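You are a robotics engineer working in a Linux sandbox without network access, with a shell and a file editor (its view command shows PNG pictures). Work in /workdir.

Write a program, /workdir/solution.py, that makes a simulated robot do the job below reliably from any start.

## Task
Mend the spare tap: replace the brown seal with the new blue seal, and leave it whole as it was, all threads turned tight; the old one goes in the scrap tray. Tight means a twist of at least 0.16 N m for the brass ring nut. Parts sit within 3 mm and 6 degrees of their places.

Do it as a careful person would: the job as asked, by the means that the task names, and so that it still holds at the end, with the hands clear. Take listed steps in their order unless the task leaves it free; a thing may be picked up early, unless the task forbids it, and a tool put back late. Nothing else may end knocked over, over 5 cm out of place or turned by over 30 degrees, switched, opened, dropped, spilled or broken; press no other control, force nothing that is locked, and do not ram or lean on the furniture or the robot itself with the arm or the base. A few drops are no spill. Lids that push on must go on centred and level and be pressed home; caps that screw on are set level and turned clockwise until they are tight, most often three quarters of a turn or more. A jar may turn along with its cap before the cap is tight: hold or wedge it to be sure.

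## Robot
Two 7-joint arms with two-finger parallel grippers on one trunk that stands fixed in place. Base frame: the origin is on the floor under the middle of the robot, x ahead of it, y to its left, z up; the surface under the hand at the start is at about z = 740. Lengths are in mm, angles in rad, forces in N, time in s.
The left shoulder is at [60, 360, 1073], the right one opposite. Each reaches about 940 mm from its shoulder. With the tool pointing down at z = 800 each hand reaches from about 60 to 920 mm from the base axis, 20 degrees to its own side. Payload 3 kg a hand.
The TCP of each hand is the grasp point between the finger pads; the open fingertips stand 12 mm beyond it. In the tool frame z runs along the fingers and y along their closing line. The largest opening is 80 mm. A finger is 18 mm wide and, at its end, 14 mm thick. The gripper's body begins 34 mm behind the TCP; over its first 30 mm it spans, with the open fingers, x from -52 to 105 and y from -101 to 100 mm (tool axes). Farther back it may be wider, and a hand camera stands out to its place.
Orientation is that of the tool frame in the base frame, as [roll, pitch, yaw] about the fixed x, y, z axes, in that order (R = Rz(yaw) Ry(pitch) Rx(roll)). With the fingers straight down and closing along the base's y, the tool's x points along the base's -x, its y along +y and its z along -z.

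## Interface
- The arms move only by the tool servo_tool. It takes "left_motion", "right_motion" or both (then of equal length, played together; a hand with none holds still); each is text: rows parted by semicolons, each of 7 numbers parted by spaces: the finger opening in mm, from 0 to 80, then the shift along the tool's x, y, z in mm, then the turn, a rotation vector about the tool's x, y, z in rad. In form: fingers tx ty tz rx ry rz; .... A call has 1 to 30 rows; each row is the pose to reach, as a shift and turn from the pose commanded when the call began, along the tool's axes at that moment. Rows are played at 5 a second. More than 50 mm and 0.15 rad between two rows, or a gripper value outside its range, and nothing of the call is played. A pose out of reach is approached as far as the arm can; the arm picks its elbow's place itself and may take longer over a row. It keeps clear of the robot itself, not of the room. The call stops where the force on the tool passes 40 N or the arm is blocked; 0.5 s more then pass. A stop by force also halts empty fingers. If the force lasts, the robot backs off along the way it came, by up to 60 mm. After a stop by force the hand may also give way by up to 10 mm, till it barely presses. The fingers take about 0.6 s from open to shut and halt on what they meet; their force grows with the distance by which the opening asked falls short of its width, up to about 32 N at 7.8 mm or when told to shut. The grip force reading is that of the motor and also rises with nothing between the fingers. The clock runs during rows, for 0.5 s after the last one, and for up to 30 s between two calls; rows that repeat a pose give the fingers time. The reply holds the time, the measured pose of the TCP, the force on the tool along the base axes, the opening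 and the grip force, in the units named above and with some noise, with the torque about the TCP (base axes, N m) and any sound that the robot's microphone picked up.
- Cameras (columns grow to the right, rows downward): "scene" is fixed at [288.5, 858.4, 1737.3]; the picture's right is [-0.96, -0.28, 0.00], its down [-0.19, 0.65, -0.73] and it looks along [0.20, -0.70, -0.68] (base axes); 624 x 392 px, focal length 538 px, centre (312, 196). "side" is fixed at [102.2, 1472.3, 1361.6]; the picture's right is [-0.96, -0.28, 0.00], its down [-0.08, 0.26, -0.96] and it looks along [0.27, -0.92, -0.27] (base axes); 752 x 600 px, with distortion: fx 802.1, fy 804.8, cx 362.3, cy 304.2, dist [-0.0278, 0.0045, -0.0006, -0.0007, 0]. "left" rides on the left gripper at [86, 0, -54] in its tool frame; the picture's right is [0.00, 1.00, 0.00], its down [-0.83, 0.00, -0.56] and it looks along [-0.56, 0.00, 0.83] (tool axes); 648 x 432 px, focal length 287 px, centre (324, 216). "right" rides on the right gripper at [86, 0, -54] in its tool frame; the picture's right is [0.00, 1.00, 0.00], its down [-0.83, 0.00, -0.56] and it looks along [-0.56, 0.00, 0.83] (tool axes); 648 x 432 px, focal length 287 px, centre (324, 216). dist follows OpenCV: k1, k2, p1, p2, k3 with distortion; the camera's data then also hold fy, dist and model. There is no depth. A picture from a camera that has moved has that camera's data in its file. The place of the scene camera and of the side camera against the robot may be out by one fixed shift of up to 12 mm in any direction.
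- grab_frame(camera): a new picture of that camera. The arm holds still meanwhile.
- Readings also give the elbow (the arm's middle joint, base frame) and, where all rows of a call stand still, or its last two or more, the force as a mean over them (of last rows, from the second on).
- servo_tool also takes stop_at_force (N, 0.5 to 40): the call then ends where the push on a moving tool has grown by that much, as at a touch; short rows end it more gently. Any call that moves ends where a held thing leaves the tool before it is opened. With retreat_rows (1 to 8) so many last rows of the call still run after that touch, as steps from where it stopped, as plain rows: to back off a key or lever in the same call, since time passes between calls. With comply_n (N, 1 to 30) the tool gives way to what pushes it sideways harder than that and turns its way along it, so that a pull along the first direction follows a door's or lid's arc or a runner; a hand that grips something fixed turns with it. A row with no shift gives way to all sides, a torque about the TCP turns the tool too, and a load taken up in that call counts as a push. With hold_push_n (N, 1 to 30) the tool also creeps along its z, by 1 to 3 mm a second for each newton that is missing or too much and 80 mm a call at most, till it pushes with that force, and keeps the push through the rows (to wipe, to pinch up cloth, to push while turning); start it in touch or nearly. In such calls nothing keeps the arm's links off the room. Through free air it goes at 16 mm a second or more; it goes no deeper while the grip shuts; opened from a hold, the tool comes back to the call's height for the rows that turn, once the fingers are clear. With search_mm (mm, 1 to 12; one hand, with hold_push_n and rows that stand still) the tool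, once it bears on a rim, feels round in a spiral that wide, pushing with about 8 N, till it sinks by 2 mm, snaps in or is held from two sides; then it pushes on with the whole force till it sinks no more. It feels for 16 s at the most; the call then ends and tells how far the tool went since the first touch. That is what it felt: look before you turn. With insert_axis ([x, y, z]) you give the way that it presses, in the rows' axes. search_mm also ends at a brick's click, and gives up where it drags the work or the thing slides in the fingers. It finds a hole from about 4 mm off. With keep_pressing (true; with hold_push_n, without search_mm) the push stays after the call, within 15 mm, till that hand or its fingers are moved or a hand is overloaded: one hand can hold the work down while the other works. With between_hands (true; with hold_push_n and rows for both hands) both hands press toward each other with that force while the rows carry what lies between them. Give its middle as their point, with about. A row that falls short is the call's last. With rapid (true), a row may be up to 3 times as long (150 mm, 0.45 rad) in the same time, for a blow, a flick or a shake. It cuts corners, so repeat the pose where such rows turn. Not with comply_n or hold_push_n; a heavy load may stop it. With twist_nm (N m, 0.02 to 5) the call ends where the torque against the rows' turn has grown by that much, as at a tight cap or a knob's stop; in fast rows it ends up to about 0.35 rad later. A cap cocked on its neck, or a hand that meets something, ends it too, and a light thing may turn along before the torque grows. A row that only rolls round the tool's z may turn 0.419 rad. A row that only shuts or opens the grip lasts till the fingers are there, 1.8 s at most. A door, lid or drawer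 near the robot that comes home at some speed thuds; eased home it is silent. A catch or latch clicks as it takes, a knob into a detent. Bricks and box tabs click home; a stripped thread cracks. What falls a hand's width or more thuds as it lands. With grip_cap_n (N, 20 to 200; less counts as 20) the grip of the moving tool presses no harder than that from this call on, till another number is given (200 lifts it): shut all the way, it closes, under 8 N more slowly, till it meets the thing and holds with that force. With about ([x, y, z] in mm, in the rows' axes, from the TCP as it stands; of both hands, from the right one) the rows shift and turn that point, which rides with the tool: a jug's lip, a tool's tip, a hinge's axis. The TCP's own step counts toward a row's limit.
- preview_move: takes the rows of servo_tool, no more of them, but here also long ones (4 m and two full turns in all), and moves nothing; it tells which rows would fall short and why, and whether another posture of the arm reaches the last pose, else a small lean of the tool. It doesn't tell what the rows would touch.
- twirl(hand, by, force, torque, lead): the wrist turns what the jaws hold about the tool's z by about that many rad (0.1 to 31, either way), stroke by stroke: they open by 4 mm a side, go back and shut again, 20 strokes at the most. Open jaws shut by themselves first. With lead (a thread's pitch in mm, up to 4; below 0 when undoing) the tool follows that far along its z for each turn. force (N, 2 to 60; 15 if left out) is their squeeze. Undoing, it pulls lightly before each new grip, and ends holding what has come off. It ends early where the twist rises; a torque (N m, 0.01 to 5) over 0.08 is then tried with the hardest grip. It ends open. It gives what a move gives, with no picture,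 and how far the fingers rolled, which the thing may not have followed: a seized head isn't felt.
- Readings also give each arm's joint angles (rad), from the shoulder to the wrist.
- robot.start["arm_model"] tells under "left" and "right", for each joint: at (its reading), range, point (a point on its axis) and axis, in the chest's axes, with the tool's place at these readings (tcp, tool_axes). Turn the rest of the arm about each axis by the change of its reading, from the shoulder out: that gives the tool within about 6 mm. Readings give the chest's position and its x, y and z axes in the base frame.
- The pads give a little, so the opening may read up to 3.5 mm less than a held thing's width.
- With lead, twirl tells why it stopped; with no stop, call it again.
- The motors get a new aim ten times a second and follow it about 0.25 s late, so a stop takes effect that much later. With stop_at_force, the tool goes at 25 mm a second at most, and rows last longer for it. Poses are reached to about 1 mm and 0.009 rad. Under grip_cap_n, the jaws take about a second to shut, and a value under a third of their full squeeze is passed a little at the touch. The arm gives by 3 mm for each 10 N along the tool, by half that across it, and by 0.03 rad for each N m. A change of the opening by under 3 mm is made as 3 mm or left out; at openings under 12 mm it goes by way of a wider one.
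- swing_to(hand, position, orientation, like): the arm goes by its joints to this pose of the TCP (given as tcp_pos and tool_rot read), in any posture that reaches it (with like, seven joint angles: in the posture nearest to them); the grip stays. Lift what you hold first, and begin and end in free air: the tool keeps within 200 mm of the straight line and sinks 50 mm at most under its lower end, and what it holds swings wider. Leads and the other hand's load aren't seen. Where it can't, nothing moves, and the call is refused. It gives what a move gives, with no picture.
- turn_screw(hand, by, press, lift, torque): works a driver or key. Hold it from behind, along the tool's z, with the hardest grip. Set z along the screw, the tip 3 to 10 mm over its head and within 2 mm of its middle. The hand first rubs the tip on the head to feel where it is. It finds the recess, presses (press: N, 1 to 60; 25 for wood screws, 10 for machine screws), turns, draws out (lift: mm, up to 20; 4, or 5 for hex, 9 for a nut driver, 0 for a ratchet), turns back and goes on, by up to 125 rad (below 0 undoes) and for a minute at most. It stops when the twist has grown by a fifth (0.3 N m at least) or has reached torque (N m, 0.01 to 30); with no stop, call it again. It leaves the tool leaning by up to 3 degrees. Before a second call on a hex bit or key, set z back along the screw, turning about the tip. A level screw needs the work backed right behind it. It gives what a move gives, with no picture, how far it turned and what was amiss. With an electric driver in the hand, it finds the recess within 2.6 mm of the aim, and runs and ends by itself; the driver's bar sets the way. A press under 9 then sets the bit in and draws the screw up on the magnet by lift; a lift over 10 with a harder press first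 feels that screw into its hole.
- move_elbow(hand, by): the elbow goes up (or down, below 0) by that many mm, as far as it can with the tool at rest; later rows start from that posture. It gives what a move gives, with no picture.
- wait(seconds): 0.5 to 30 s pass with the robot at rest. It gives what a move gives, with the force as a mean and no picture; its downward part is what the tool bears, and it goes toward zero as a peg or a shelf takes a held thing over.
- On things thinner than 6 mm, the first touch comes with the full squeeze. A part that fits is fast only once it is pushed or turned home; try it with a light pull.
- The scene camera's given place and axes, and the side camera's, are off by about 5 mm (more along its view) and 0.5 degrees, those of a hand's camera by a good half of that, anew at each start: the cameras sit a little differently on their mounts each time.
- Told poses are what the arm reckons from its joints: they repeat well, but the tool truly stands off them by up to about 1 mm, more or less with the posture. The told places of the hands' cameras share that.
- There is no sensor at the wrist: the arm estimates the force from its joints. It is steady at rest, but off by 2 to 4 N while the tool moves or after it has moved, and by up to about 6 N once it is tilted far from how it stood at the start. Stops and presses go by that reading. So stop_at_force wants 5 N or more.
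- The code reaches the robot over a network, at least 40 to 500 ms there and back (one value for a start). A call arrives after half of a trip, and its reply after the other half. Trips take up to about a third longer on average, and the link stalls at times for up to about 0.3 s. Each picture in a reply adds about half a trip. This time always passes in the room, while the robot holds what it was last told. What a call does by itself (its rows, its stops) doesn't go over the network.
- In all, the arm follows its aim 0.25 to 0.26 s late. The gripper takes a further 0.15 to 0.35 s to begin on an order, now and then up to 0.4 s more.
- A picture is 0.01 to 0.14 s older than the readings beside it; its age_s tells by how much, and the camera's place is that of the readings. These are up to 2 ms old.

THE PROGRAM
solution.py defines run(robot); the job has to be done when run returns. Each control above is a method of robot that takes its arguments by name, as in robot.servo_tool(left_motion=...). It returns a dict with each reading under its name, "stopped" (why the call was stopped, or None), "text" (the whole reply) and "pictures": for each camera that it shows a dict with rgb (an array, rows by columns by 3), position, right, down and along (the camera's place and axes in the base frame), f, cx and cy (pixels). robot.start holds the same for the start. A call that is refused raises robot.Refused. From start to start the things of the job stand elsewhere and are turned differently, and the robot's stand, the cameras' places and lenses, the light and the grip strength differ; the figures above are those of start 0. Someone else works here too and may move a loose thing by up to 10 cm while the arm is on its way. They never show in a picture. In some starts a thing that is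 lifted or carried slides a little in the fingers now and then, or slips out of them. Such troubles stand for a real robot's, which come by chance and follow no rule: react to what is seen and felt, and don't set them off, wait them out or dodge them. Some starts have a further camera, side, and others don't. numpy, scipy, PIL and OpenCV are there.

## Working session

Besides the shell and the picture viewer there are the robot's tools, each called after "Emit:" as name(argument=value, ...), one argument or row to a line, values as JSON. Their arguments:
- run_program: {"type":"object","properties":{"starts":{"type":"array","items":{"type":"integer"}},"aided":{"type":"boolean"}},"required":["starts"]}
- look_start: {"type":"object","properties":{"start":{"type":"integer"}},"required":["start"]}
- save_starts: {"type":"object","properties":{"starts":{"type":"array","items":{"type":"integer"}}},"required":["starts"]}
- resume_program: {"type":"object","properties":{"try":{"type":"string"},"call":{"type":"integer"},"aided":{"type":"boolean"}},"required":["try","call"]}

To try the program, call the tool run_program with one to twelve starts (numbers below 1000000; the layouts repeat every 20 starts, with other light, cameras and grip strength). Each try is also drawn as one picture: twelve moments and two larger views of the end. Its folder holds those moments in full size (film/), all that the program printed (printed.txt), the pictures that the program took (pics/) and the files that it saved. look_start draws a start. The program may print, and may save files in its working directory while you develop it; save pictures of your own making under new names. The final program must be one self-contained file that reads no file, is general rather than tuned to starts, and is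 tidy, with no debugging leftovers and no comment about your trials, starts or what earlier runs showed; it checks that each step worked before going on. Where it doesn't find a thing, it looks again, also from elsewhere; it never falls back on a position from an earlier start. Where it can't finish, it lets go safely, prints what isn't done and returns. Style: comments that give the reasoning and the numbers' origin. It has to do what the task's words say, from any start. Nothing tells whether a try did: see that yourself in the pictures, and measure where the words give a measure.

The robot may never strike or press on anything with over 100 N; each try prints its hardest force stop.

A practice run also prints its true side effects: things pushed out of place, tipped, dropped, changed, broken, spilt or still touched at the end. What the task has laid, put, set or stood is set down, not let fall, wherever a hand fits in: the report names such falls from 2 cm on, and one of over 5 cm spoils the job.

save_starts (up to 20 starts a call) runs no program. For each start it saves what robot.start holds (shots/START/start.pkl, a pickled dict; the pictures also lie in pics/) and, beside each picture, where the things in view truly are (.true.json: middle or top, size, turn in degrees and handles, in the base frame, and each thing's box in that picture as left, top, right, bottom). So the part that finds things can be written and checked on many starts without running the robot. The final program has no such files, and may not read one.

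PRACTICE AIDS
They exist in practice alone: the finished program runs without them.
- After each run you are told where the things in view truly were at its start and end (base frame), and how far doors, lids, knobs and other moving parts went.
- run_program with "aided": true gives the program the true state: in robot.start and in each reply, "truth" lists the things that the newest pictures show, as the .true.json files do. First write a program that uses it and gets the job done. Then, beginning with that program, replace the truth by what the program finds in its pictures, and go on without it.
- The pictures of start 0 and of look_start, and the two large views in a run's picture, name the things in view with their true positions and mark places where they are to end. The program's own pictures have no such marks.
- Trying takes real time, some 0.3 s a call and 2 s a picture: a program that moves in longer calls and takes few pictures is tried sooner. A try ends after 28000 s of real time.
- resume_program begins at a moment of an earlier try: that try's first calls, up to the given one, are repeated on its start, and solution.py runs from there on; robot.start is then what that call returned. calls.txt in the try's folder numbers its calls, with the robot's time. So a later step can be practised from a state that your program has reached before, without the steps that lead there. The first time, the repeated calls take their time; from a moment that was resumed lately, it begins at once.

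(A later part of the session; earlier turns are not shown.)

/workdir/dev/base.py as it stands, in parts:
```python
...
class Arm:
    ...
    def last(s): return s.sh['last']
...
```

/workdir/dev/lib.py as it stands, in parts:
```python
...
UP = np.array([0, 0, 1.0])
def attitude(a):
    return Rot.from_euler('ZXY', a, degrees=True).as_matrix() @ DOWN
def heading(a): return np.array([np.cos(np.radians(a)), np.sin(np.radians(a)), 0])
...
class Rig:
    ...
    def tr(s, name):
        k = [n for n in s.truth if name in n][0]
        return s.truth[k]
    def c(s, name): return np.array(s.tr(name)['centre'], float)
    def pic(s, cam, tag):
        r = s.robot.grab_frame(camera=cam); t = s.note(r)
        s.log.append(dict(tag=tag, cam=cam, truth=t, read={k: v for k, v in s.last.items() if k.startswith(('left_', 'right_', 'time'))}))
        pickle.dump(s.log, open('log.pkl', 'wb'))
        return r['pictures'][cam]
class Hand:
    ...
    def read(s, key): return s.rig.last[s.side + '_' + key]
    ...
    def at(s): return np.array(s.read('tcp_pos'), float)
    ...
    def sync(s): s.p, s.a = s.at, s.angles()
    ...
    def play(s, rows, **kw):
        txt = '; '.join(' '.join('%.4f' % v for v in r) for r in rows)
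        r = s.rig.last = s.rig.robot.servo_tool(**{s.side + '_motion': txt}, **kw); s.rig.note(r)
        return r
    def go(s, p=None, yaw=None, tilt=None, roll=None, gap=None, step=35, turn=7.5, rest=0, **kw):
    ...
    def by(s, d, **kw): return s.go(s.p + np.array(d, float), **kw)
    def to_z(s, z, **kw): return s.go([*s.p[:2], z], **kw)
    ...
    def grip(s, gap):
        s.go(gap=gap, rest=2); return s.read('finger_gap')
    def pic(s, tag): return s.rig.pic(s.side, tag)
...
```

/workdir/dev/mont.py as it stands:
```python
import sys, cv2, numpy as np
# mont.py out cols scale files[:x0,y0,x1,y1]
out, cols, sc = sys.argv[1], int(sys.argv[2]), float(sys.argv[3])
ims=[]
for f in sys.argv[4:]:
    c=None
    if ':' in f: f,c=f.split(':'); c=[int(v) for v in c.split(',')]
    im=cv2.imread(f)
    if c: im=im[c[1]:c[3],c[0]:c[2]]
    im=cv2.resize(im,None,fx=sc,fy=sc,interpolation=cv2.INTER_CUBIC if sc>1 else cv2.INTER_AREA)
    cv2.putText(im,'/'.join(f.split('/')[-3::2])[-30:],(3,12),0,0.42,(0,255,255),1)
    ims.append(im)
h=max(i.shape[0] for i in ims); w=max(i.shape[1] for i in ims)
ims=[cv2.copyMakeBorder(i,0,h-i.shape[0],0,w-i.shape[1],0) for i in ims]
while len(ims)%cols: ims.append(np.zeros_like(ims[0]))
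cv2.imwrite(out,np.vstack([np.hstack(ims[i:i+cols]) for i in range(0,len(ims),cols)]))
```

```bash
cd /workdir; c=:180,220,470,432; f=($(ls runs/025_start1/pics/*.png)); python dev/mont.py pics/a.png 4 1.6 ${f[0]}$c ${f[1]}$c ${f[2]}$c ${f[3]}$c ${f[4]}$c ${f[5]}$c ${f[6]}$c ${f[11]}$c
```

```text
(no output)
```

View /workdir/pics/a.png

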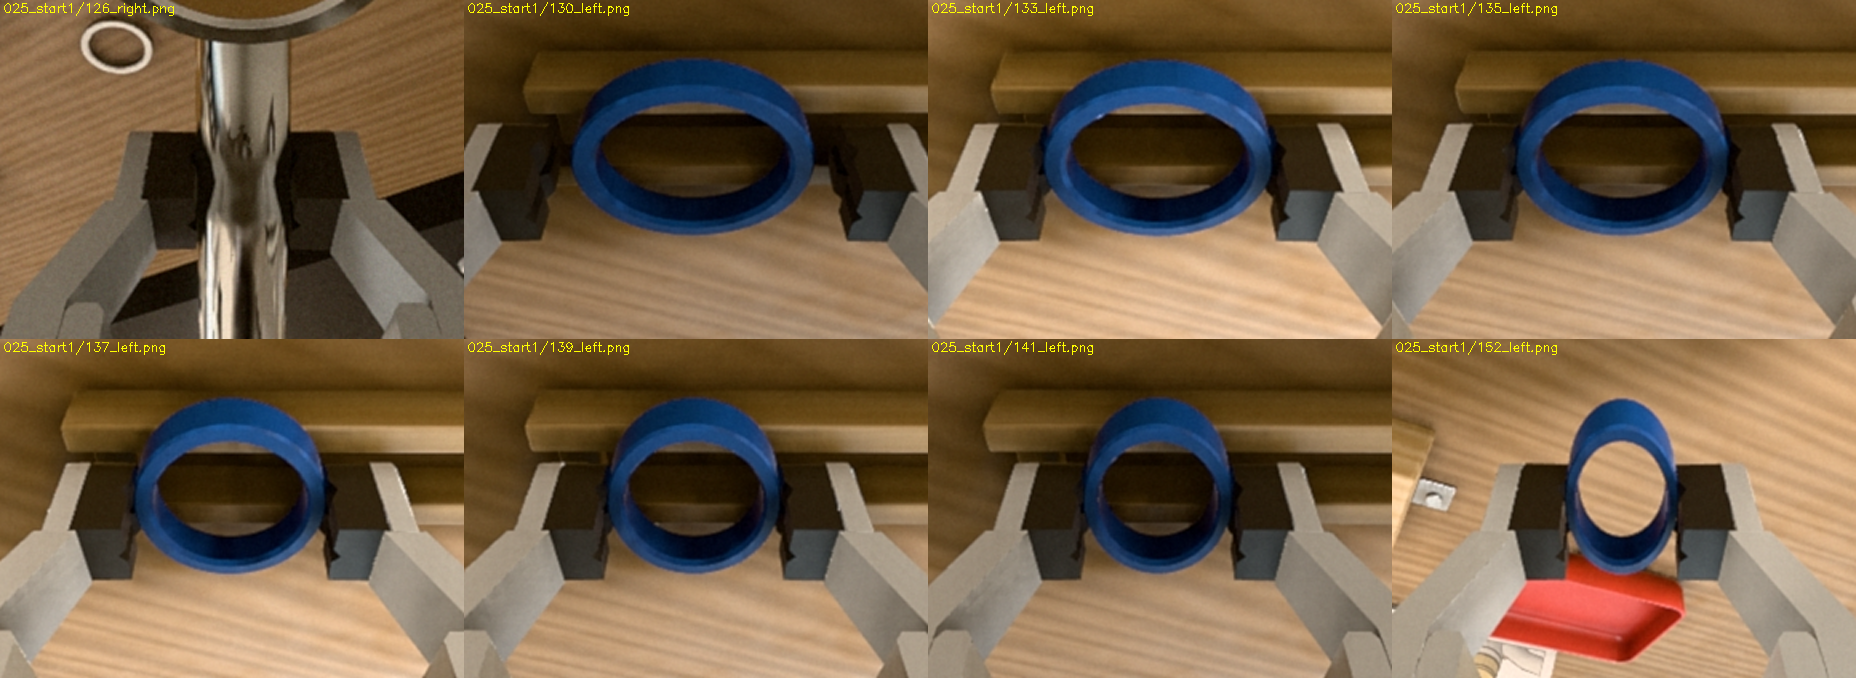

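```bash
cd /workdir; cat > dev/e23.py <<'E'
def run(robot):
    g = Rig(robot); L, R = g.L, g.R
    def st(tag):
        L.pic('x'); t=g.tr('brown'); print('%-10s'%tag, 'gap',L.read('finger_gap'),L.read('finger_force'),'tcp',L.at,'ring',t['centre'],t['tilt'],'dz %.1f'%(L.at[2]-t['centre'][2]), (g.last['stopped'] or '')[:60])
    def tryit(f):
        try: f()
        except Dropped: print('dropped?')
    L.gap=62
    L.grip(GAP); L.to_z(872, step=8); st('up')
    if MODE=='fast':
        tryit(lambda: L.to_z(972, step=50)); st('fast')
        tryit(lambda: L.to_z(990, step=20)); st('after')
    else:
        L.to_z(880, step=8)
        for k in range(6):
            tryit(lambda: L.by(2.2*heading(285))); st('side')
        tryit(lambda: L.to_z(930, step=10)); st('after')
E
(echo "GAP,MODE=0,'fast'"; cat dev/lib.py dev/e23.py) > solution.py
```

```text
(no output)
```

Emit:
resume_program(
  try="022_start1",
  call=115,
  aided=true,
)

```text
start 1: the program ran to its end; ended at 245 s after 7 calls; force stops 0; side effects: mt spout is still touched; mt worn was dropped, not set down; picture: runs/026_start1/film.png
truly, at the start (base frame, mm): foot gasket middle [685.0, -50.0, 777.0], turned -90.0 degrees; foot flange middle [685.0, -50.0, 785.0], turned -90.0 degrees; blue seal middle [501.0, 71.0, 756.0], turned -64.0 degrees; swivel spout middle [621.0, -5.0, 839.0], turned 145.0 degrees; slip ring middle [685.0, -50.0, 840.0], turned -90.0 degrees; dome cover middle [685.0, -50.0, 856.0], turned -90.0 degrees; chrome handle middle [685.0, -87.0, 887.0], turned -90.0 degrees; brown seal middle [685.0, -50.0, 795.0], turned -90.0 degrees; scrap top [755.0, 160.0, 744.0], turned -90.0 degrees; ring rest middle [470.0, 134.0, 746.0], turned -64.0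 degrees; scrap tray middle [755.0, 160.0, 751.0], turned -90.0 degrees; swan neck spout middle [675.0, 429.0, 810.0], turned -90.0 degrees; blue knob middle [575.0, 440.0, 753.0], turned -90.0 degrees; clear housing middle [565.0, 530.0, 804.0], turned -90.0 degrees
truly, at the end (base frame, mm): foot gasket middle [685.0, -50.0, 777.0], turned -90.0 degrees; foot flange middle [684.0, -50.0, 785.0], turned -90.0 degrees; blue seal middle [501.0, 71.0, 756.0], turned -64.0 degrees; swivel spout middle [612.0, -310.0, 945.0], turned 146.0 degrees; slip ring middle [556.0, -170.0, 744.0], turned -87.0 degrees; valve cartridge middle [685.0, -50.0, 853.0], turned -88.0 degrees; brass ring nut middle [576.0, -261.0, 748.0], turned -101.0 degrees; dome cover middle [575.0, -351.0, 752.0], turned -90.0 degrees; chrome handle middle [577.0, -388.0, 782.0], turned -88.0 degrees; brown seal middle [678.0, -53.0, 852.0], turned -84.0 degrees; scrap top [755.0, 160.0, 744.0], turned -90.0 degrees; leaflet middle [929.0, -35.0, 873.0], turned -90.0 degrees; scrap tray middle [755.0, 160.0, 751.0], turned -90.0 degrees; ring rest middle [470.0, 134.0, 746.0], turned -64.0 degrees
up         gap 49.3 38.5 tcp [682.3 -45.4 872.4] ring [684.0, -51.0, 862.0] 1 dz 10.4 
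STOP         t=244 [682.4 -45.3 973. ] [104.76  -0.16  59.99] F [0.1 1.  1.5] gap 0.0 30.2 stopped in row 2 (left hand): the held thing left the tool; the commanded pose is now the  ['heard: thud', 'stops so far: 1, the hardest at 42 N']
dropped?
fast       gap 0.0 30.2 tcp [682.4 -45.3 973. ] ring [678.0, -53.0, 852.0] 42 dz 121.0 stopped in row 2 (left hand): the held thing left the tool; 
after      gap 0.0 30.4 tcp [682.9 -45.  989.8] ring [678.0, -53.0, 852.0] 43 dz 137.8
```

```bash
cd /workdir; (echo "GAP,MODE=0,'side'"; cat dev/lib.py dev/e23.py) > solution.py
```

```text
(no output)
```

Emit:
resume_program(
  try="022_start1",
  call=115,
  aided=true,
)

```text
start 1: the program ran to its end; ended at 252 s after 18 calls; force stops 0; side effects: mt spout is still touched; picture: runs/027_start1/film.png
truly, at the start (base frame, mm): foot gasket middle [685.0, -50.0, 777.0], turned -90.0 degrees; foot flange middle [685.0, -50.0, 785.0], turned -90.0 degrees; blue seal middle [501.0, 71.0, 756.0], turned -64.0 degrees; swivel spout middle [621.0, -5.0, 839.0], turned 145.0 degrees; slip ring middle [685.0, -50.0, 840.0], turned -90.0 degrees; dome cover middle [685.0, -50.0, 856.0], turned -90.0 degrees; chrome handle middle [685.0, -87.0, 887.0], turned -90.0 degrees; brown seal middle [685.0, -50.0, 795.0], turned -90.0 degrees; scrap top [755.0, 160.0, 744.0], turned -90.0 degrees; ring rest middle [470.0, 134.0, 746.0], turned -64.0 degrees; scrap tray middle [755.0, 160.0, 751.0], turned -90.0 degrees; swan neck spout middle [675.0, 429.0, 810.0], turned -90.0 degrees; blue knob middle [575.0, 440.0, 753.0], turned -90.0 degrees; clear housing middle [565.0, 530.0, 804.0], turned -90.0 degrees
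truly, at the end (base frame, mm): foot gasket middle [685.0, -50.0, 777.0], turned -90.0 degrees; foot flange middle [684.0, -50.0, 785.0], turned -90.0 degrees; blue seal middle [501.0, 71.0, 756.0], turned -64.0 degrees; swivel spout middle [612.0, -310.0, 945.0], turned 146.0 degrees; slip ring middle [556.0, -170.0, 744.0], turned -87.0 degrees; valve cartridge middle [685.0, -50.0, 853.0], turned -88.0 degrees; brass ring nut middle [576.0, -261.0, 748.0], turned -101.0 degrees; dome cover middle [575.0, -351.0, 752.0], turned -90.0 degrees; chrome handle middle [577.0, -388.0, 782.0], turned -88.0 degrees; brown seal middle [683.0, -61.0, 854.0], turned -85.0 degrees; scrap top [755.0, 160.0, 744.0], turned -90.0 degrees; leaflet middle [929.0, -35.0, 873.0], turned -90.0 degrees; scrap tray middle [755.0, 160.0, 751.0], turned -90.0 degrees; ring rest middle [470.0, 134.0, 746.0], turned -64.0 degrees
up         gap 49.3 38.5 tcp [682.3 -45.4 872.4] ring [684.0, -51.0, 862.0] 1 dz 10.4 
side       gap 49.3 38.6 tcp [683.  -47.7 880.2] ring [685.0, -54.0, 870.0] 1 dz 10.2 
side       gap 49.3 38.9 tcp [683.8 -49.9 880.5] ring [685.0, -56.0, 870.0] 1 dz 10.5 
side       gap 49.3 38.7 tcp [684.1 -52.2 880.4] ring [686.0, -57.0, 870.0] 1 dz 10.4 
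side       gap 49.3 38.9 tcp [684.7 -53.8 880.3] ring [686.0, -60.0, 870.0] 1 dz 10.3 
side       gap 49.3 38.9 tcp [685.4 -56.4 880.3] ring [687.0, -62.0, 870.0] 1 dz 10.3 
side       gap 49.3 38.9 tcp [685.5 -57.7 880.6] ring [687.0, -64.0, 870.0] 1 dz 10.6 
STOP         t=252 [685.6 -57.8 930.3] [104.88  -0.16  59.7 ] F [-0.2  0.9  1.4] gap 6.1 0.1 stopped in row 5 (left hand): the held thing left the tool; the commanded pose is now the  ['stops so far: 1, the hardest at 42 N']
dropped?
after      gap 6.1 0.1 tcp [685.6 -57.8 930.3] ring [683.0, -62.0, 855.0] 30 dz 75.3 stopped in row 5 (left hand): the held thing left the tool;
```

```bash
cd /workdir; cat > dev/e24.py <<'E'
def run(robot):
    g = Rig(robot); L, R = g.L, g.R
    def st(tag):
        L.pic('x'); t=g.tr('blue seal'); print('%-10s'%tag, 'gap',L.read('finger_gap'),L.read('finger_force'),'tcp',L.at,'ring',t['centre'],t['tilt'],'dz %.1f'%(L.at[2]-t['centre'][2]), (g.last['stopped'] or '')[:60])
    def tryit(f):
        try: f()
        except Dropped: print('dropped?')
    b=np.array([501,71,0.])
    L.go(b+UP*900,116,0,0,gap=62); L.to_z(780); L.to_z(757,step=4,stop_at_force=6); st('open')
    for z0 in (757,766):
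      for gp in (49,47.5,46,43):
        L.go(g.c('blue seal')*[1,1,0]+UP*z0); tryit(lambda: L.grip(gp)); st('g%s'%gp)
        tryit(lambda: L.by([0,0,8],step=4)); st('  lifted')
        g.last=robot.wait(seconds=4); st('  waited')
        if gp==46:
            tryit(lambda: L.grip(0)); st('  shut')
        tryit(lambda: L.to_z(z0,step=4)); L.grip(62)
    L.to_z(800); L.go(tilt=50)
    f=heading(296)
    for gp in (47.5,45,0):
        L.go(g.c('blue seal')*[1,1,0]-5*f+UP*767); tryit(lambda: L.grip(gp)); st('tilt g%s'%gp)
        tryit(lambda: L.by([0,0,8],step=4)); st('  lifted')
        g.last=robot.wait(seconds=4); st('  waited')
        tryit(lambda: L.to_z(767,step=4)); L.grip(62)
E
cat dev/lib.py dev/e24.py > solution.py
```

```text
(no output)
```

Emit:
resume_program(
  try="022_start1",
  call=107,
  aided=true,
)

```text
start 1: the program ran to its end; ended at 410 s after 109 calls; force stops 4, the hardest at 42 N; side effects: mt spout is still touched; picture: runs/028_start1/film.png
truly, at the start (base frame, mm): foot gasket middle [685.0, -50.0, 777.0], turned -90.0 degrees; foot flange middle [685.0, -50.0, 785.0], turned -90.0 degrees; blue seal middle [501.0, 71.0, 756.0], turned -64.0 degrees; swivel spout middle [621.0, -5.0, 839.0], turned 145.0 degrees; slip ring middle [685.0, -50.0, 840.0], turned -90.0 degrees; dome cover middle [685.0, -50.0, 856.0], turned -90.0 degrees; chrome handle middle [685.0, -87.0, 887.0], turned -90.0 degrees; brown seal middle [685.0, -50.0, 795.0], turned -90.0 degrees; scrap top [755.0, 160.0, 744.0], turned -90.0 degrees; ring rest middle [470.0, 134.0, 746.0], turned -64.0 degrees; scrap tray middle [755.0, 160.0, 751.0], turned -90.0 degrees; swan neck spout middle [675.0, 429.0, 810.0], turned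 -90.0 degrees; blue knob middle [575.0, 440.0, 753.0], turned -90.0 degrees; clear housing middle [565.0, 530.0, 804.0], turned -90.0 degrees
truly, at the end (base frame, mm): foot gasket middle [685.0, -50.0, 777.0], turned -90.0 degrees; foot flange middle [685.0, -50.0, 785.0], turned -90.0 degrees; blue seal middle [507.0, 49.0, 754.0], turned -57.0 degrees; swivel spout middle [612.0, -310.0, 944.0], turned 146.0 degrees; slip ring middle [556.0, -170.0, 744.0], turned -87.0 degrees; valve cartridge middle [685.0, -50.0, 853.0], turned -88.0 degrees; brass ring nut middle [576.0, -261.0, 748.0], turned -101.0 degrees; dome cover middle [575.0, -351.0, 752.0], turned -90.0 degrees; chrome handle middle [577.0, -388.0, 782.0], turned -88.0 degrees; brown seal middle [685.0, -50.0, 795.0], turned -90.0 degrees; scrap top [755.0, 160.0, 744.0], turned -90.0 degrees; ring rest middle [471.0, 135.0, 746.0], turned -65.0 degrees; scrap tray middle [755.0, 160.0, 751.0], turned -90.0 degrees; blue knob middle [575.0, 440.0, 753.0], turned -90.0 degrees; swan neck spout middle [675.0, 429.0, 810.0], turned -90.0 degrees; leaflet middle [929.0, -35.0, 873.0], turned -90.0 degrees
8.0, 72.0, 756.0] 0 dz 18.1 
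g43        gap 13.9 0.1 tcp [496.7  72.4 766.1] ring [497.0, 73.0, 756.0] 0 dz 10.1 
  lifted   gap 13.9 0.0 tcp [497.   72.2 773.8] ring [497.0, 73.0, 764.0] 0 dz 9.8 
  waited   gap 14.2 0.0 tcp [497.   72.3 773.7] ring [497.0, 73.0, 764.0] 0 dz 9.7 
STOP         t=353 [497.9  70.6 779.5] [115.91   0.17  49.79] F [0.8 1.5 2.3] gap 9.6 0.0 stopped in row 1 (left hand): the force on the tool passed its limit at 40 N (the readings ['stops so far: 2, the hardest at 42 N']
tilt g47.5 gap 9.6 0.0 tcp [497.9  70.6 779.5] ring [502.0, 64.0, 773.0] 49 dz 6.5 
  lifted   gap 9.6 0.1 tcp [498.2  70.  787.5] ring [501.0, 63.0, 781.0] 49 dz 6.5 
  waited   gap 9.6 0.0 tcp [498.3  70.1 787.5] ring [501.0, 63.0, 781.0] 49 dz 6.5 
STOP         t=368 [498.6  71.  779.3] [115.99   0.68  50.08] F [-0.4  1.4  4.5] gap 9.6 0.1 stopped in row 6 (left hand): the force on the tool passed its limit at 40 N (the readings ['stops so far: 3, the hardest at 42 N']
STOP         t=375 [499.8  70.7 779.2] [116.08   1.42  50.04] F [0.3 1.1 4. ] gap 9.6 0.1 stopped in row 1 (left hand): the force on the tool passed its limit at 40 N (the readings ['stops so far: 4, the hardest at 42 N']
tilt g45   gap 9.6 0.0 tcp [499.9  70.6 779.2] ring [503.0, 64.0, 773.0] 50 dz 6.2 
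  lifted   gap 9.6 0.1 tcp [500.   70.8 786.3] ring [503.0, 64.0, 780.0] 50 dz 6.3 
  waited   gap 9.6 0.0 tcp [500.1  70.8 786.3] ring [503.0, 64.0, 780.0] 50 dz 6.3 
OFF [ 0.9  0.1 11.8] t=390 [500.7  70.8 778.8] [116.16   1.51  50.62] F [-5.5  1.1 39.4] gap 9.6 0.0  ['stops so far: 4, the hardest at 42 N']
OFF [ 1.   0.3 12.1] t=396 [500.8  71.  779.1] [116.1    1.48  50.5 ] F [0.3 1.4 2.4] gap 9.6 0.0  ['stops so far: 4, the hardest at 42 N']
STOP         t=398 [502.4  70.3 779.3] [116.35   1.05  50.2 ] F [-0.1  1.8  6. ] gap 9.6 0.1 stopped in row 1 (left hand): the force on the tool passed its limit at 42 N (the readings ['stops so far: 5, the hardest at 42 N']
tilt g0    gap 0.0 29.9 tcp [502.4  70.  778.4] ring [508.0, 50.0, 755.0] 10 dz 23.4 
  lifted   gap 0.0 30.2 tcp [502.4  69.9 786.2] ring [508.0, 49.0, 755.0] 18 dz 31.2 
  waited   gap 0.0 30.4 tcp [502.5  70.1 786. ] ring [508.0, 49.0, 755.0] 18 dz 31.0 
OFF [0.9 0.5 7.5] t=408 [503.3  70.8 774.5] [116.39   0.71  51.  ] F [ 0.7  1.5 23.7] gap 0.0 30.2  ['stops so far: 5, the hardest at 42 N']
OFF [1.  0.5 7.6] t=410 [503.4  70.8 774.6] [116.48   0.49  51.  ] F [0.5 1.  1.2] gap 62.3 0.1  ['stops so far: 5, the hardest at 42 N']
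```

```bash
cd /workdir; head -40 runs/028_start1/printed.txt | cut -c1-200; cat runs/028_start1/calls.txt | sed -n '108,135p' | tr '\n' ';'
```

```text
open       gap 62.1 0.1 tcp [501.2  71.5 756.6] ring [501.0, 71.0, 756.0] 0 dz 0.6 
g49        gap 49.3 2.0 tcp [501.2  71.4 756.7] ring [501.0, 72.0, 756.0] 0 dz 0.7 
  lifted   gap 49.3 1.4 tcp [500.6  71.6 764.4] ring [501.0, 72.0, 759.0] 0 dz 5.4 
  waited   gap 49.3 1.4 tcp [500.6  71.7 764.4] ring [501.0, 72.0, 756.0] 0 dz 8.4 
g47.5      gap 47.6 0.5 tcp [499.9  72.1 756.9] ring [500.0, 72.0, 756.0] 0 dz 0.9 
  lifted   gap 47.8 1.6 tcp [500.1  72.3 764.8] ring [500.0, 72.0, 761.0] 0 dz 3.8 
  waited   gap 47.6 1.4 tcp [500.   72.3 764.8] ring [500.0, 72.0, 756.0] 0 dz 8.8 
g46        gap 46.1 0.1 tcp [499.8  72.  757. ] ring [500.0, 72.0, 756.0] 0 dz 1.0 
  lifted   gap 45.8 0.4 tcp [499.8  72.  764.2] ring [500.0, 72.0, 757.0] 0 dz 7.2 
  waited   gap 46.1 1.0 tcp [499.8  72.1 764.2] ring [500.0, 72.0, 756.0] 0 dz 8.2 
  shut     gap 22.6 39.0 tcp [499.3  72.  764.7] ring [499.0, 72.0, 756.0] 0 dz 8.7 
OFF [-0.5  0.   7.6] t=271 [499.5  72.  764.6] [115.77  -0.03  -0.23] F [-6.3  3.  21.5] gap 22.6 39.0  ['stops so far: 1, the hardest at 42 N']
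OFF [-0.4  0.   7.6] t=273 [499.6  72.  764.6] [115.77  -0.03  -0.23] F [-0.2  1.1  1. ] gap 61.8 0.0  ['stops so far: 1, the hardest at 42 N']
OFF [-0.4  0.   7.6] t=274 [499.6  72.  764.6] [115.77  -0.03  -0.23] F [-0.2  1.1  1. ] gap 61.8 0.1  ['stops so far: 1, the hardest at 42 N']
OFF [-0.3  0.   7.7] t=275 [499.7  72.  764.7] [115.77  -0.03  -0.23] F [-0.2  1.1  1.1] gap 42.9 1.7  ['stops so far: 1, the hardest at 42 N']
g43        gap 42.9 1.7 tcp [499.7  72.  764.7] ring [500.0, 72.0, 756.0] 0 dz 8.7 
  lifted   gap 43.2 2.6 tcp [499.7  72.  764.8] ring [500.0, 72.0, 756.0] 0 dz 8.8 
  waited   gap 42.9 1.4 tcp [499.7  71.9 764.9] ring [500.0, 72.0, 756.0] 0 dz 8.9 
g49        gap 49.6 0.3 tcp [498.6  72.  765.7] ring [499.0, 72.0, 756.0] 0 dz 9.7 
  lifted   gap 49.0 0.7 tcp [498.6  72.2 773.4] ring [499.0, 72.0, 759.0] 0 dz 14.4 
  waited   gap 49.0 0.1 tcp [498.7  72.3 773.4] ring [499.0, 72.0, 756.0] 0 dz 17.4 
OFF [0.1 0.2 5.9] t=295 [499.1  72.2 771.9] [115.77  -0.03  -0.23] F [-4.7  0.8 15.9] gap 49.0 0.2  ['stops so far: 1, the hardest at 42 N']
OFF [0.3 0.2 6.2] t=298 [499.3  72.2 772.2] [115.77  -0.03  -0.29] F [-0.1 -0.2  0.9] gap 61.8 0.1  ['stops so far: 1, the hardest at 42 N']
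OFF [0.3 0.2 6.2] t=298 [499.3  72.2 772.2] [115.77  -0.03  -0.29] F [-0.2 -0.2  0.9] gap 61.8 0.1  ['stops so far: 1, the hardest at 42 N']
OFF [0.3 0.2 6.2] t=300 [499.3  72.2 772.2] [115.77  -0.03  -0.29] F [-0.2 -0.3  1. ] gap 47.8 0.1  ['stops so far: 1, the hardest at 42 N']
g47.5      gap 47.8 0.1 tcp [499.3  72.2 772.2] ring [498.0, 72.0, 756.0] 0 dz 16.2 
  lifted   gap 47.8 0.0 tcp [498.2  72.3 773. ] ring [498.0, 72.0, 756.0] 0 dz 17.0 
  waited   gap 47.8 0.1 tcp [498.3  72.3 773.1] ring [498.0, 72.0, 756.0] 0 dz 17.1 
OFF [-0.5  0.4  6.1] t=307 [498.5  72.4 772.1] [115.77  -0.03  -0.23] F [-4.9  0.8 15.8] gap 48.1 0.1  ['stops so far: 1, the hardest at 42 N']
OFF [-0.4  0.5  6.3] t=310 [498.6  72.5 772.3] [115.77  -0.03  -0.29] F [-0.5 -0.2  1. ] gap 62.1 0.0  ['stops so far: 1, the hardest at 42 N']
g46        gap 46.4 1.8 tcp [498.1  72.1 766. ] ring [498.0, 72.0, 756.0] 0 dz 10.0 
  lifted   gap 46.1 1.0 tcp [498.2  72.4 773.2] ring [498.0, 72.0, 756.0] 0 dz 17.2 
  waited   gap 46.1 0.0 tcp [498.3  72.5 773.1] ring [498.0, 72.0, 756.0] 0 dz 17.1 
  shut     gap 0.0 30.4 tcp [498.3  71.9 774.1] ring [498.0, 72.0, 756.0] 0 dz 18.1 
g43        gap 13.9 0.1 tcp [496.7  72.4 766.1] ring [497.0, 73.0, 756.0] 0 dz 10.1 
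  lifted   gap 13.9 0.0 tcp [497.   72.2 773.8] ring [497.0, 73.0, 764.0] 0 dz 9.8 
  waited   gap 14.2 0.0 tcp [497.   72.3 773.7] ring [497.0, 73.0, 764.0] 0 dz 9.7 
STOP         t=353 [497.9  70.6 779.5] [115.91   0.17  49.79] F [0.8 1.5 2.3] gap 9.6 0.0 stopped in row 1 (left hand): the force on the tool passed its limit at 40 N (the readings ['stops so far: 2, 
tilt g47.5 gap 9.6 0.0 tcp [497.9  70.6 779.5] ring [502.0, 64.0, 773.0] 49 dz 6.5 
  lifted   gap 9.6 0.1 tcp [498.2  70.  787.5] ring [501.0, 63.0, 781.0] 49 dz 6.5 
108 232.2 s servo_tool;109 233.6 s servo_tool;110 235.5 s servo_tool;111 235.6 s grab_frame;112 236.5 s servo_tool;113 238.0 s servo_tool;114 238.1 s grab_frame;115 239.3 s servo_tool;116 239.4 s grab_frame;117 244.1 s wait;118 244.3 s grab_frame;119 245.5 s servo_tool;120 247.1 s servo_tool;121 248.0 s servo_tool;122 249.6 s servo_tool;123 249.8 s grab_frame;124 250.9 s servo_tool;125 251.0 s grab_frame;126 255.7 s wait;127 255.8 s grab_frame;128 256.9 s servo_tool;129 258.4 s servo_tool;130 259.2 s servo_tool;131 260.9 s servo_tool;132 261.0 s grab_frame;133 262.1 s servo_tool;134 262.3 s grab_frame;135 267.0 s wait;
```

```bash
cd /workdir; cat > dev/e25.py <<'E'
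def run(robot):
    g = Rig(robot); L, R = g.L, g.R
    def st(tag):
        L.pic('x'); t=g.tr('brown'); print('%-10s'%tag, 'gap',L.read('finger_gap'),L.read('finger_force'),'tcp',L.at,'ring',t['centre'],t['tilt'],'dz %.1f'%(L.at[2]-t['centre'][2]), (g.last['stopped'] or '')[:60])
    def tryit(f):
        try: f()
        except Dropped: print('dropped?')
    L.gap=62
    L.grip(GAP); L.to_z(887, step=8); st('up')
    u=attitude(L.a).T@UP
    L.play([[a,*(u*b),0,0,0] for a,b in ROWS]); L.gap=ROWS[-1][0]; L.sync(); st('crossed')
    g.last=robot.wait(seconds=3); st('wait')
    tryit(lambda: L.to_z(930, step=10)); st('after')
    tryit(lambda: L.to_z(900, step=10)); st('down')
    for z in (895,890,885,880,875,868,850):
        tryit(lambda: L.to_z(z, step=3, stop_at_force=6)); st('down')
E
(echo "GAP,ROWS=48,[(0,20),(0,20),(0,20)]"; cat dev/lib.py dev/e25.py) > solution.py
```

```text
(no output)
```

Emit:
resume_program(
  try="022_start1",
  call=115,
  aided=true,
)

```text
start 1: the program ran to its end; ended at 261 s after 25 calls; force stops 0; side effects: mt cartridge is still touched; mt spout is still touched; picture: runs/029_start1/film.png
truly, at the start (base frame, mm): foot gasket middle [685.0, -50.0, 777.0], turned -90.0 degrees; foot flange middle [685.0, -50.0, 785.0], turned -90.0 degrees; blue seal middle [501.0, 71.0, 756.0], turned -64.0 degrees; swivel spout middle [621.0, -5.0, 839.0], turned 145.0 degrees; slip ring middle [685.0, -50.0, 840.0], turned -90.0 degrees; dome cover middle [685.0, -50.0, 856.0], turned -90.0 degrees; chrome handle middle [685.0, -87.0, 887.0], turned -90.0 degrees; brown seal middle [685.0, -50.0, 795.0], turned -90.0 degrees; scrap top [755.0, 160.0, 744.0], turned -90.0 degrees; ring rest middle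 [470.0, 134.0, 746.0], turned -64.0 degrees; scrap tray middle [755.0, 160.0, 751.0], turned -90.0 degrees; swan neck spout middle [675.0, 429.0, 810.0], turned -90.0 degrees; blue knob middle [575.0, 440.0, 753.0], turned -90.0 degrees; clear housing middle [565.0, 530.0, 804.0], turned -90.0 degrees
truly, at the end (base frame, mm): foot gasket middle [685.0, -50.0, 777.0], turned -90.0 degrees; foot flange middle [684.0, -50.0, 785.0], turned -90.0 degrees; blue seal middle [501.0, 71.0, 756.0], turned -64.0 degrees; swivel spout middle [612.0, -310.0, 945.0], turned 146.0 degrees; slip ring middle [556.0, -170.0, 744.0], turned -87.0 degrees; valve cartridge middle [685.0, -50.0, 853.0], turned -88.0 degrees; brass ring nut middle [576.0, -261.0, 748.0], turned -101.0 degrees; dome cover middle [575.0, -351.0, 752.0], turned -90.0 degrees; chrome handle middle [577.0, -388.0, 782.0], turned -88.0 degrees; brown seal middle [678.0, -49.0, 853.0], turned -91.0 degrees; scrap top [755.0, 160.0, 744.0], turned -90.0 degrees; leaflet middle [929.0, -35.0, 873.0], turned -90.0 degrees; scrap tray middle [755.0, 160.0, 751.0], turned -90.0 degrees; ring rest middle [470.0, 134.0, 746.0], turned -64.0 degrees
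up         gap 49.9 6.7 tcp [682.9 -45.4 887.6] ring [684.0, -51.0, 875.0] 9 dz 12.6 
crossed    gap 18.6 0.0 tcp [682.  -45.1 907.9] ring [678.0, -49.0, 853.0] 41 dz 54.9 stopped in row 3 (left hand): the held thing left the tool; 
wait       gap 0.0 30.4 tcp [682.  -45.2 907.9] ring [678.0, -49.0, 853.0] 42 dz 54.9 
after      gap 0.0 30.3 tcp [682.4 -45.1 929.2] ring [678.0, -49.0, 853.0] 42 dz 76.2 
down       gap 0.0 30.1 tcp [681.8 -45.1 900. ] ring [678.0, -49.0, 853.0] 42 dz 47.0 
down       gap 0.0 30.7 tcp [682.2 -45.3 896.6] ring [678.0, -49.0, 853.0] 42 dz 43.6 
down       gap 0.0 30.2 tcp [682.4 -45.4 896.8] ring [678.0, -49.0, 853.0] 42 dz 43.8 stopped in row 2 (left hand): the force on the tool changed 
down       gap 0.0 30.3 tcp [682.7 -45.6 896.8] ring [678.0, -49.0, 853.0] 42 dz 43.8 stopped in row 3 (left hand): the force on the tool changed 
down       gap 0.0 30.4 tcp [682.3 -45.7 896.8] ring [678.0, -49.0, 853.0] 42 dz 43.8 stopped in row 3 (left hand): the force on the tool changed 
down       gap 0.0 30.8 tcp [682.6 -45.7 896.8] ring [678.0, -49.0, 853.0] 42 dz 43.8 stopped in row 3 (left hand): the force on the tool changed 
down       gap 0.0 30.8 tcp [682.1 -45.5 896.8] ring [678.0, -49.0, 853.0] 42 dz 43.8 stopped in row 3 (left hand): the force on the tool changed 
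down       gap 0.0 29.9 tcp [682.6 -45.7 896.8] ring [678.0, -49.0, 853.0] 42 dz 43.8 stopped in row 3 (left hand): the force on the tool changed
```

```bash
cd /workdir; cat > dev/e26.py <<'E'
def run(robot):
    g = Rig(robot); L, R = g.L, g.R
    def st(tag):
        L.pic('x'); t=g.tr('blue seal'); print('%-10s'%tag, 'gap',L.read('finger_gap'),L.read('finger_force'),'tcp',L.at,'ring',t['centre'],t['tilt'],'dz %.1f'%(L.at[2]-t['centre'][2]), (g.last['stopped'] or '')[:60])
    def tryit(f):
        try: f()
        except Dropped: print('dropped?')
    b=np.array([501,71,0.]); tap=np.array([685,-50,0.])
    L.go(b+UP*900,116,0,0,gap=62); L.to_z(780); L.to_z(755,step=4,stop_at_force=6); st('open')
    for gp in (43,39,35,31,27):
        L.to_z(755); tryit(lambda: L.grip(gp)); L.by([0,0,10],step=10); st('g%d'%gp); g.last=robot.wait(seconds=1.5); st('  wait'); L.grip(62)
    L.to_z(755); L.grip(44); L.by([0,0,10],step=10);  tryit(lambda: L.grip(0)); st('shut in air')
    L.to_z(920); L.go(tap+UP*920, 90); st('above')
    for z in (895,890,886,883,880,876,872):
        tryit(lambda: L.to_z(z,step=3,stop_at_force=8)); st('z%d'%z)
    tryit(lambda: L.to_z(910,step=10)); st('off')
E
cat dev/lib.py dev/e26.py > solution.py
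```

```text
(no output)
```

Emit:
resume_program(
  try="022_start1",
  call=107,
  aided=true,
)

```text
start 1: the program ran to its end; ended at 297 s after 63 calls; force stops 0; side effects: mt seal is still touched; mt spout is still touched; picture: runs/030_start1/film.png
truly, at the start (base frame, mm): foot gasket middle [685.0, -50.0, 777.0], turned -90.0 degrees; foot flange middle [685.0, -50.0, 785.0], turned -90.0 degrees; blue seal middle [501.0, 71.0, 756.0], turned -64.0 degrees; swivel spout middle [621.0, -5.0, 839.0], turned 145.0 degrees; slip ring middle [685.0, -50.0, 840.0], turned -90.0 degrees; dome cover middle [685.0, -50.0, 856.0], turned -90.0 degrees; chrome handle middle [685.0, -87.0, 887.0], turned -90.0 degrees; brown seal middle [685.0, -50.0, 795.0], turned -90.0 degrees; scrap top [755.0, 160.0, 744.0], turned -90.0 degrees; ring rest middle [470.0, 134.0, 746.0], turned -64.0 degrees; scrap tray middle [755.0, 160.0, 751.0], turned -90.0 degrees; swan neck spout middle [675.0, 429.0, 810.0], turned -90.0 degrees; blue knob middle [575.0, 440.0, 753.0], turned -90.0 degrees; clear housing middle [565.0, 530.0, 804.0], turned -90.0 degrees
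truly, at the end (base frame, mm): foot gasket middle [685.0, -50.0, 777.0], turned -90.0 degrees; foot flange middle [685.0, -50.0, 785.0], turned -90.0 degrees; blue seal middle [684.0, -49.0, 895.0], turned -97.0 degrees; swivel spout middle [612.0, -310.0, 945.0], turned 146.0 degrees; slip ring middle [556.0, -170.0, 744.0], turned -87.0 degrees; valve cartridge middle [685.0, -50.0, 853.0], turned -88.0 degrees; brass ring nut middle [576.0, -261.0, 748.0], turned -101.0 degrees; dome cover middle [575.0, -351.0, 752.0], turned -90.0 degrees; chrome handle middle [577.0, -388.0, 782.0], turned -88.0 degrees; brown seal middle [685.0, -50.0, 795.0], turned -90.0 degrees; scrap top [755.0, 160.0, 744.0], turned -90.0 degrees; leaflet middle [929.0, -35.0, 873.0], turned -90.0 degrees; scrap tray middle [755.0, 160.0, 751.0], turned -90.0 degrees; ring rest middle [468.0, 135.0, 746.0], turned -64.0 degrees
open       gap 62.1 0.1 tcp [501.2  71.4 755. ] ring [501.0, 71.0, 756.0] 0 dz -1.0 
g43        gap 43.2 1.4 tcp [500.7  71.6 765. ] ring [501.0, 72.0, 762.0] 0 dz 3.0 
  wait     gap 43.5 1.0 tcp [500.7  71.6 765.1] ring [501.0, 72.0, 756.0] 0 dz 9.1 
g39        gap 38.6 0.6 tcp [500.9  71.4 764.2] ring [501.0, 72.0, 761.0] 0 dz 3.2 
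  wait     gap 38.6 0.0 tcp [500.9  71.5 764.3] ring [501.0, 72.0, 756.0] 0 dz 8.3 
g35        gap 35.4 2.4 tcp [500.5  71.6 764.7] ring [501.0, 72.0, 762.0] 0 dz 2.7 
  wait     gap 35.1 0.2 tcp [500.5  71.5 764.7] ring [501.0, 72.0, 756.0] 0 dz 8.7 
g31        gap 33.6 15.5 tcp [500.7  70.9 764.5] ring [501.0, 72.0, 766.0] 0 dz -1.5 
  wait     gap 33.6 15.5 tcp [500.8  70.8 764.4] ring [501.0, 72.0, 766.0] 0 dz -1.6 
g27        gap 33.1 38.2 tcp [500.8  71.2 764.5] ring [501.0, 72.0, 765.0] 0 dz -0.5 
  wait     gap 33.1 38.2 tcp [500.8  71.3 764.3] ring [501.0, 72.0, 765.0] 0 dz -0.7 
shut in air gap 22.6 38.8 tcp [500.6  71.1 764.8] ring [500.0, 72.0, 756.0] 0 dz 8.8 
above      gap 22.6 38.7 tcp [684.3 -50.7 919.9] ring [684.0, -49.0, 911.0] 0 dz 8.9 
z895       gap 22.6 39.2 tcp [684.4 -50.  894.6] ring [685.0, -49.0, 886.0] 0 dz 8.6 
z890       gap 36.5 42.0 tcp [684.8 -49.9 890. ] ring [685.0, -49.0, 880.0] 0 dz 10.0 
z886       gap 49.6 39.0 tcp [684.8 -50.1 885.1] ring [685.0, -49.0, 875.0] 0 dz 10.1 
z883       gap 49.6 38.7 tcp [685.  -50.2 882.4] ring [685.0, -49.0, 872.0] 0 dz 10.4 
z880       gap 49.6 39.6 tcp [684.7 -50.4 879.6] ring [685.0, -49.0, 869.0] 0 dz 10.6 
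z876       gap 49.6 39.1 tcp [684.9 -50.7 875.8] ring [685.0, -49.0, 865.0] 0 dz 10.8 
z872       gap 49.6 38.5 tcp [685.  -50.1 871.9] ring [685.0, -49.0, 861.0] 0 dz 10.9 
off        gap 22.3 39.0 tcp [684.5 -50.  909.9] ring [684.0, -49.0, 896.0] 0 dz 13.9
```

```bash
cd /workdir; cat > dev/e27.py <<'E'
def run(robot):
    g = Rig(robot); L, R = g.L, g.R
    def st(tag):
        L.pic('x'); t=g.tr('blue seal'); print('%-10s'%tag, 'gap',L.read('finger_gap'),L.read('finger_force'),'tcp',L.at,'ring',t['centre'],t['tilt'],'off', attitude([L.a[0],0,0]).T@(np.array(t['centre'])-L.at), (g.last['stopped'] or '')[:60])
    def tryit(f):
        try: f()
        except Dropped: print('dropped?')
    b=np.array([501,71.5,0.]); tap=np.array([685,-50,0.]); f=heading(296)
    L.go(b+UP*900,116,50,0,gap=62); L.go(b-SS*f+UP*790); L.to_z(767.3,step=3,stop_at_force=6); st('open')
    tryit(lambda: L.grip(0)); st('shut')
    tryit(lambda: L.by([0,0,10],step=5)); st('lift'); g.last=robot.wait(seconds=3); st('wait')
    L.to_z(920); L.go(tap-SS*heading(285)+UP*920, 105); st('above')
    for z in (900,890,886,880,874):
        tryit(lambda: L.to_z(z,step=3,stop_at_force=8)); st('z%d'%z)
    tryit(lambda: L.to_z(910,step=10)); st('off')
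E
(echo "SS=4"; cat dev/lib.py dev/e27.py) > solution.py
```

```text
(no output)
```

Emit:
resume_program(
  try="022_start1",
  call=107,
  aided=true,
)

```text
start 1: the program ran to its end; ended at 256 s after 25 calls; force stops 0; side effects: mt spout is still touched; picture: runs/031_start1/film.png
truly, at the start (base frame, mm): foot gasket middle [685.0, -50.0, 777.0], turned -90.0 degrees; foot flange middle [685.0, -50.0, 785.0], turned -90.0 degrees; blue seal middle [501.0, 71.0, 756.0], turned -64.0 degrees; swivel spout middle [621.0, -5.0, 839.0], turned 145.0 degrees; slip ring middle [685.0, -50.0, 840.0], turned -90.0 degrees; dome cover middle [685.0, -50.0, 856.0], turned -90.0 degrees; chrome handle middle [685.0, -87.0, 887.0], turned -90.0 degrees; brown seal middle [685.0, -50.0, 795.0], turned -90.0 degrees; scrap top [755.0, 160.0, 744.0], turned -90.0 degrees; ring rest middle [470.0, 134.0, 746.0], turned -64.0 degrees; scrap tray middle [755.0, 160.0, 751.0], turned -90.0 degrees; swan neck spout middle [675.0, 429.0, 810.0], turned -90.0 degrees; blue knob middle [575.0, 440.0, 753.0], turned -90.0 degrees; clear housing middle [565.0, 530.0, 804.0], turned -90.0 degrees
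truly, at the end (base frame, mm): foot gasket middle [685.0, -50.0, 777.0], turned -90.0 degrees; foot flange middle [685.0, -50.0, 785.0], turned -90.0 degrees; blue seal middle [680.0, -56.0, 852.0], turned -66.0 degrees; swivel spout middle [612.0, -310.0, 945.0], turned 146.0 degrees; slip ring middle [556.0, -170.0, 744.0], turned -87.0 degrees; valve cartridge middle [685.0, -50.0, 853.0], turned -88.0 degrees; brass ring nut middle [576.0, -261.0, 748.0], turned -101.0 degrees; dome cover middle [575.0, -351.0, 752.0], turned -90.0 degrees; chrome handle middle [577.0, -388.0, 782.0], turned -88.0 degrees; brown seal middle [685.0, -50.0, 795.0], turned -90.0 degrees; scrap top [755.0, 160.0, 744.0], turned -90.0 degrees; leaflet middle [929.0, -35.0, 873.0], turned -90.0 degrees; scrap tray middle [755.0, 160.0, 751.0], turned -90.0 degrees; ring rest middle [471.0, 135.0, 746.0], turned -64.0 degrees
open       gap 62.1 0.0 tcp [499.2  75.1 766.8] ring [501.0, 71.0, 756.0] 0 off [ 4.47  0.18 10.8 ] 
shut       gap 22.6 37.9 tcp [499.3  75.2 767.3] ring [501.0, 72.0, 756.0] 0 off [ 3.62 -0.13 11.3 ] 
lift       gap 22.6 37.6 tcp [499.1  75.1 776.7] ring [501.0, 72.0, 766.0] 0 off [ 3.62 -0.35 10.7 ] 
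wait       gap 22.6 38.1 tcp [499.3  75.1 776.7] ring [501.0, 72.0, 766.0] 0 off [ 3.53 -0.17 10.7 ] 
above      gap 22.6 37.6 tcp [683.7 -46.5 919. ] ring [685.0, -50.0, 908.0] 0 off [ 3.72 -0.35 11.  ] 
z900       gap 22.6 38.9 tcp [683.6 -46.7 899.8] ring [685.0, -51.0, 889.0] 0 off [ 4.52 -0.24 10.8 ] 
z890       gap 48.7 39.2 tcp [683.6 -46.5 889.8] ring [685.0, -51.0, 877.0] 24 off [ 4.71 -0.19 12.8 ] 
z886       gap 49.6 39.5 tcp [684.  -46.7 886.1] ring [685.0, -51.0, 873.0] 24 off [ 4.41  0.15 13.1 ] 
z880       gap 49.6 39.3 tcp [684.1 -46.8 881.1] ring [685.0, -51.0, 868.0] 24 off [ 4.29  0.22 13.1 ] 
OFF [ 0.04 -1.46  3.1 ] t=254 [684.  -47.6 877.1] [104.98  -0.32  49.96] F [ 1.8 -1.9  8.4] gap 49.6 38.9  ['stops so far: 1, the hardest at 42 N']
z874       gap 49.6 38.9 tcp [684.  -47.6 877.1] ring [685.0, -52.0, 864.0] 13 off [ 4.51  0.17 13.1 ] 
STOP         t=255 [683.4 -46.4 910. ] [105.02  -0.21  49.79] F [0.1 0.1 0.5] gap 38.3 0.0 stopped in row 4 (left hand): the held thing left the tool; the commanded pose is now the  ['stops so far: 1, the hardest at 42 N']
dropped?
off        gap 38.3 0.0 tcp [683.4 -46.4 910. ] ring [680.0, -56.0, 853.0] 43 off [ 8.39  5.77 57.  ] stopped in row 4 (left hand): the held thing left the tool;
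```

```bash
cd /workdir; cat > dev/e28.py <<'E'
def run(robot):
    g = Rig(robot); L, R = g.L, g.R
    name='brown'
    def st(tag):
        L.pic('x'); t=g.tr(name); print('%-10s'%tag, 'gap',L.read('finger_gap'),L.read('finger_force'),'tcp',L.at,'F',L.force,'ring',t['centre'],t['tilt'],'off', attitude([L.a[0],0,0]).T@(np.array(t['centre'])-L.at), (g.last['stopped'] or '')[:40])
    def tryit(f):
        try: f()
        except Dropped: print('dropped?')
    tap=np.array([685,-50,0.]); f=heading(285); L.gap=62
    L.grip(0); L.to_z(878,step=6); st('up')
    L.by(-8*f,step=4); L.to_z(860,step=2,stop_at_force=5); st('touch')
    L.grip(60); st('hung')
    L.go(tap-8*f+UP*853,step=4,stop_at_force=6); st('at')
    L.grip(0); st('regrip')
    tryit(lambda: L.go(tap-2*f+UP*872,step=4)); st('rise')
    tryit(lambda: L.to_z(905,step=10)); st('off'); g.last=robot.wait(seconds=2); st('wait')
    tray=np.array([755,160,0.])
    L.to_z(920); L.go(tray+UP*900,tilt=20); st('over'); L.to_z(790); L.to_z(750,step=3,stop_at_force=6); st('set'); L.grip(62); L.by([0,0,60]); st('left')
    name='blue seal'
    b=np.array([501,71.5,0.]); L.to_z(900)
    L.go(b+UP*900,116,0,0,gap=62); L.to_z(780); L.to_z(765,step=4,stop_at_force=6); L.grip(0); st('shut')
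    L.to_z(920); L.go(tap+UP*920, 105); st('above')
    L.to_z(900); L.to_z(880,step=3); L.go(rest=4); st('round')
    L.to_z(855,step=2,stop_at_force=6); st('on')
    c=L.p-UP*10.5
    for th in (15,30,45,60,68,60):
        R1=attitude([105,0,th]); tryit(lambda: L.go(c-R1@[0,0,9.5],tilt=th,turn=3)); st('th%d'%th)
    L.to_z(800,step=3,stop_at_force=6); st('seat'); L.grip(60); st('free'); L.to_z(920,step=10); st('end')
E
cat dev/lib.py dev/e28.py > solution.py
```

```text
(no output)
```

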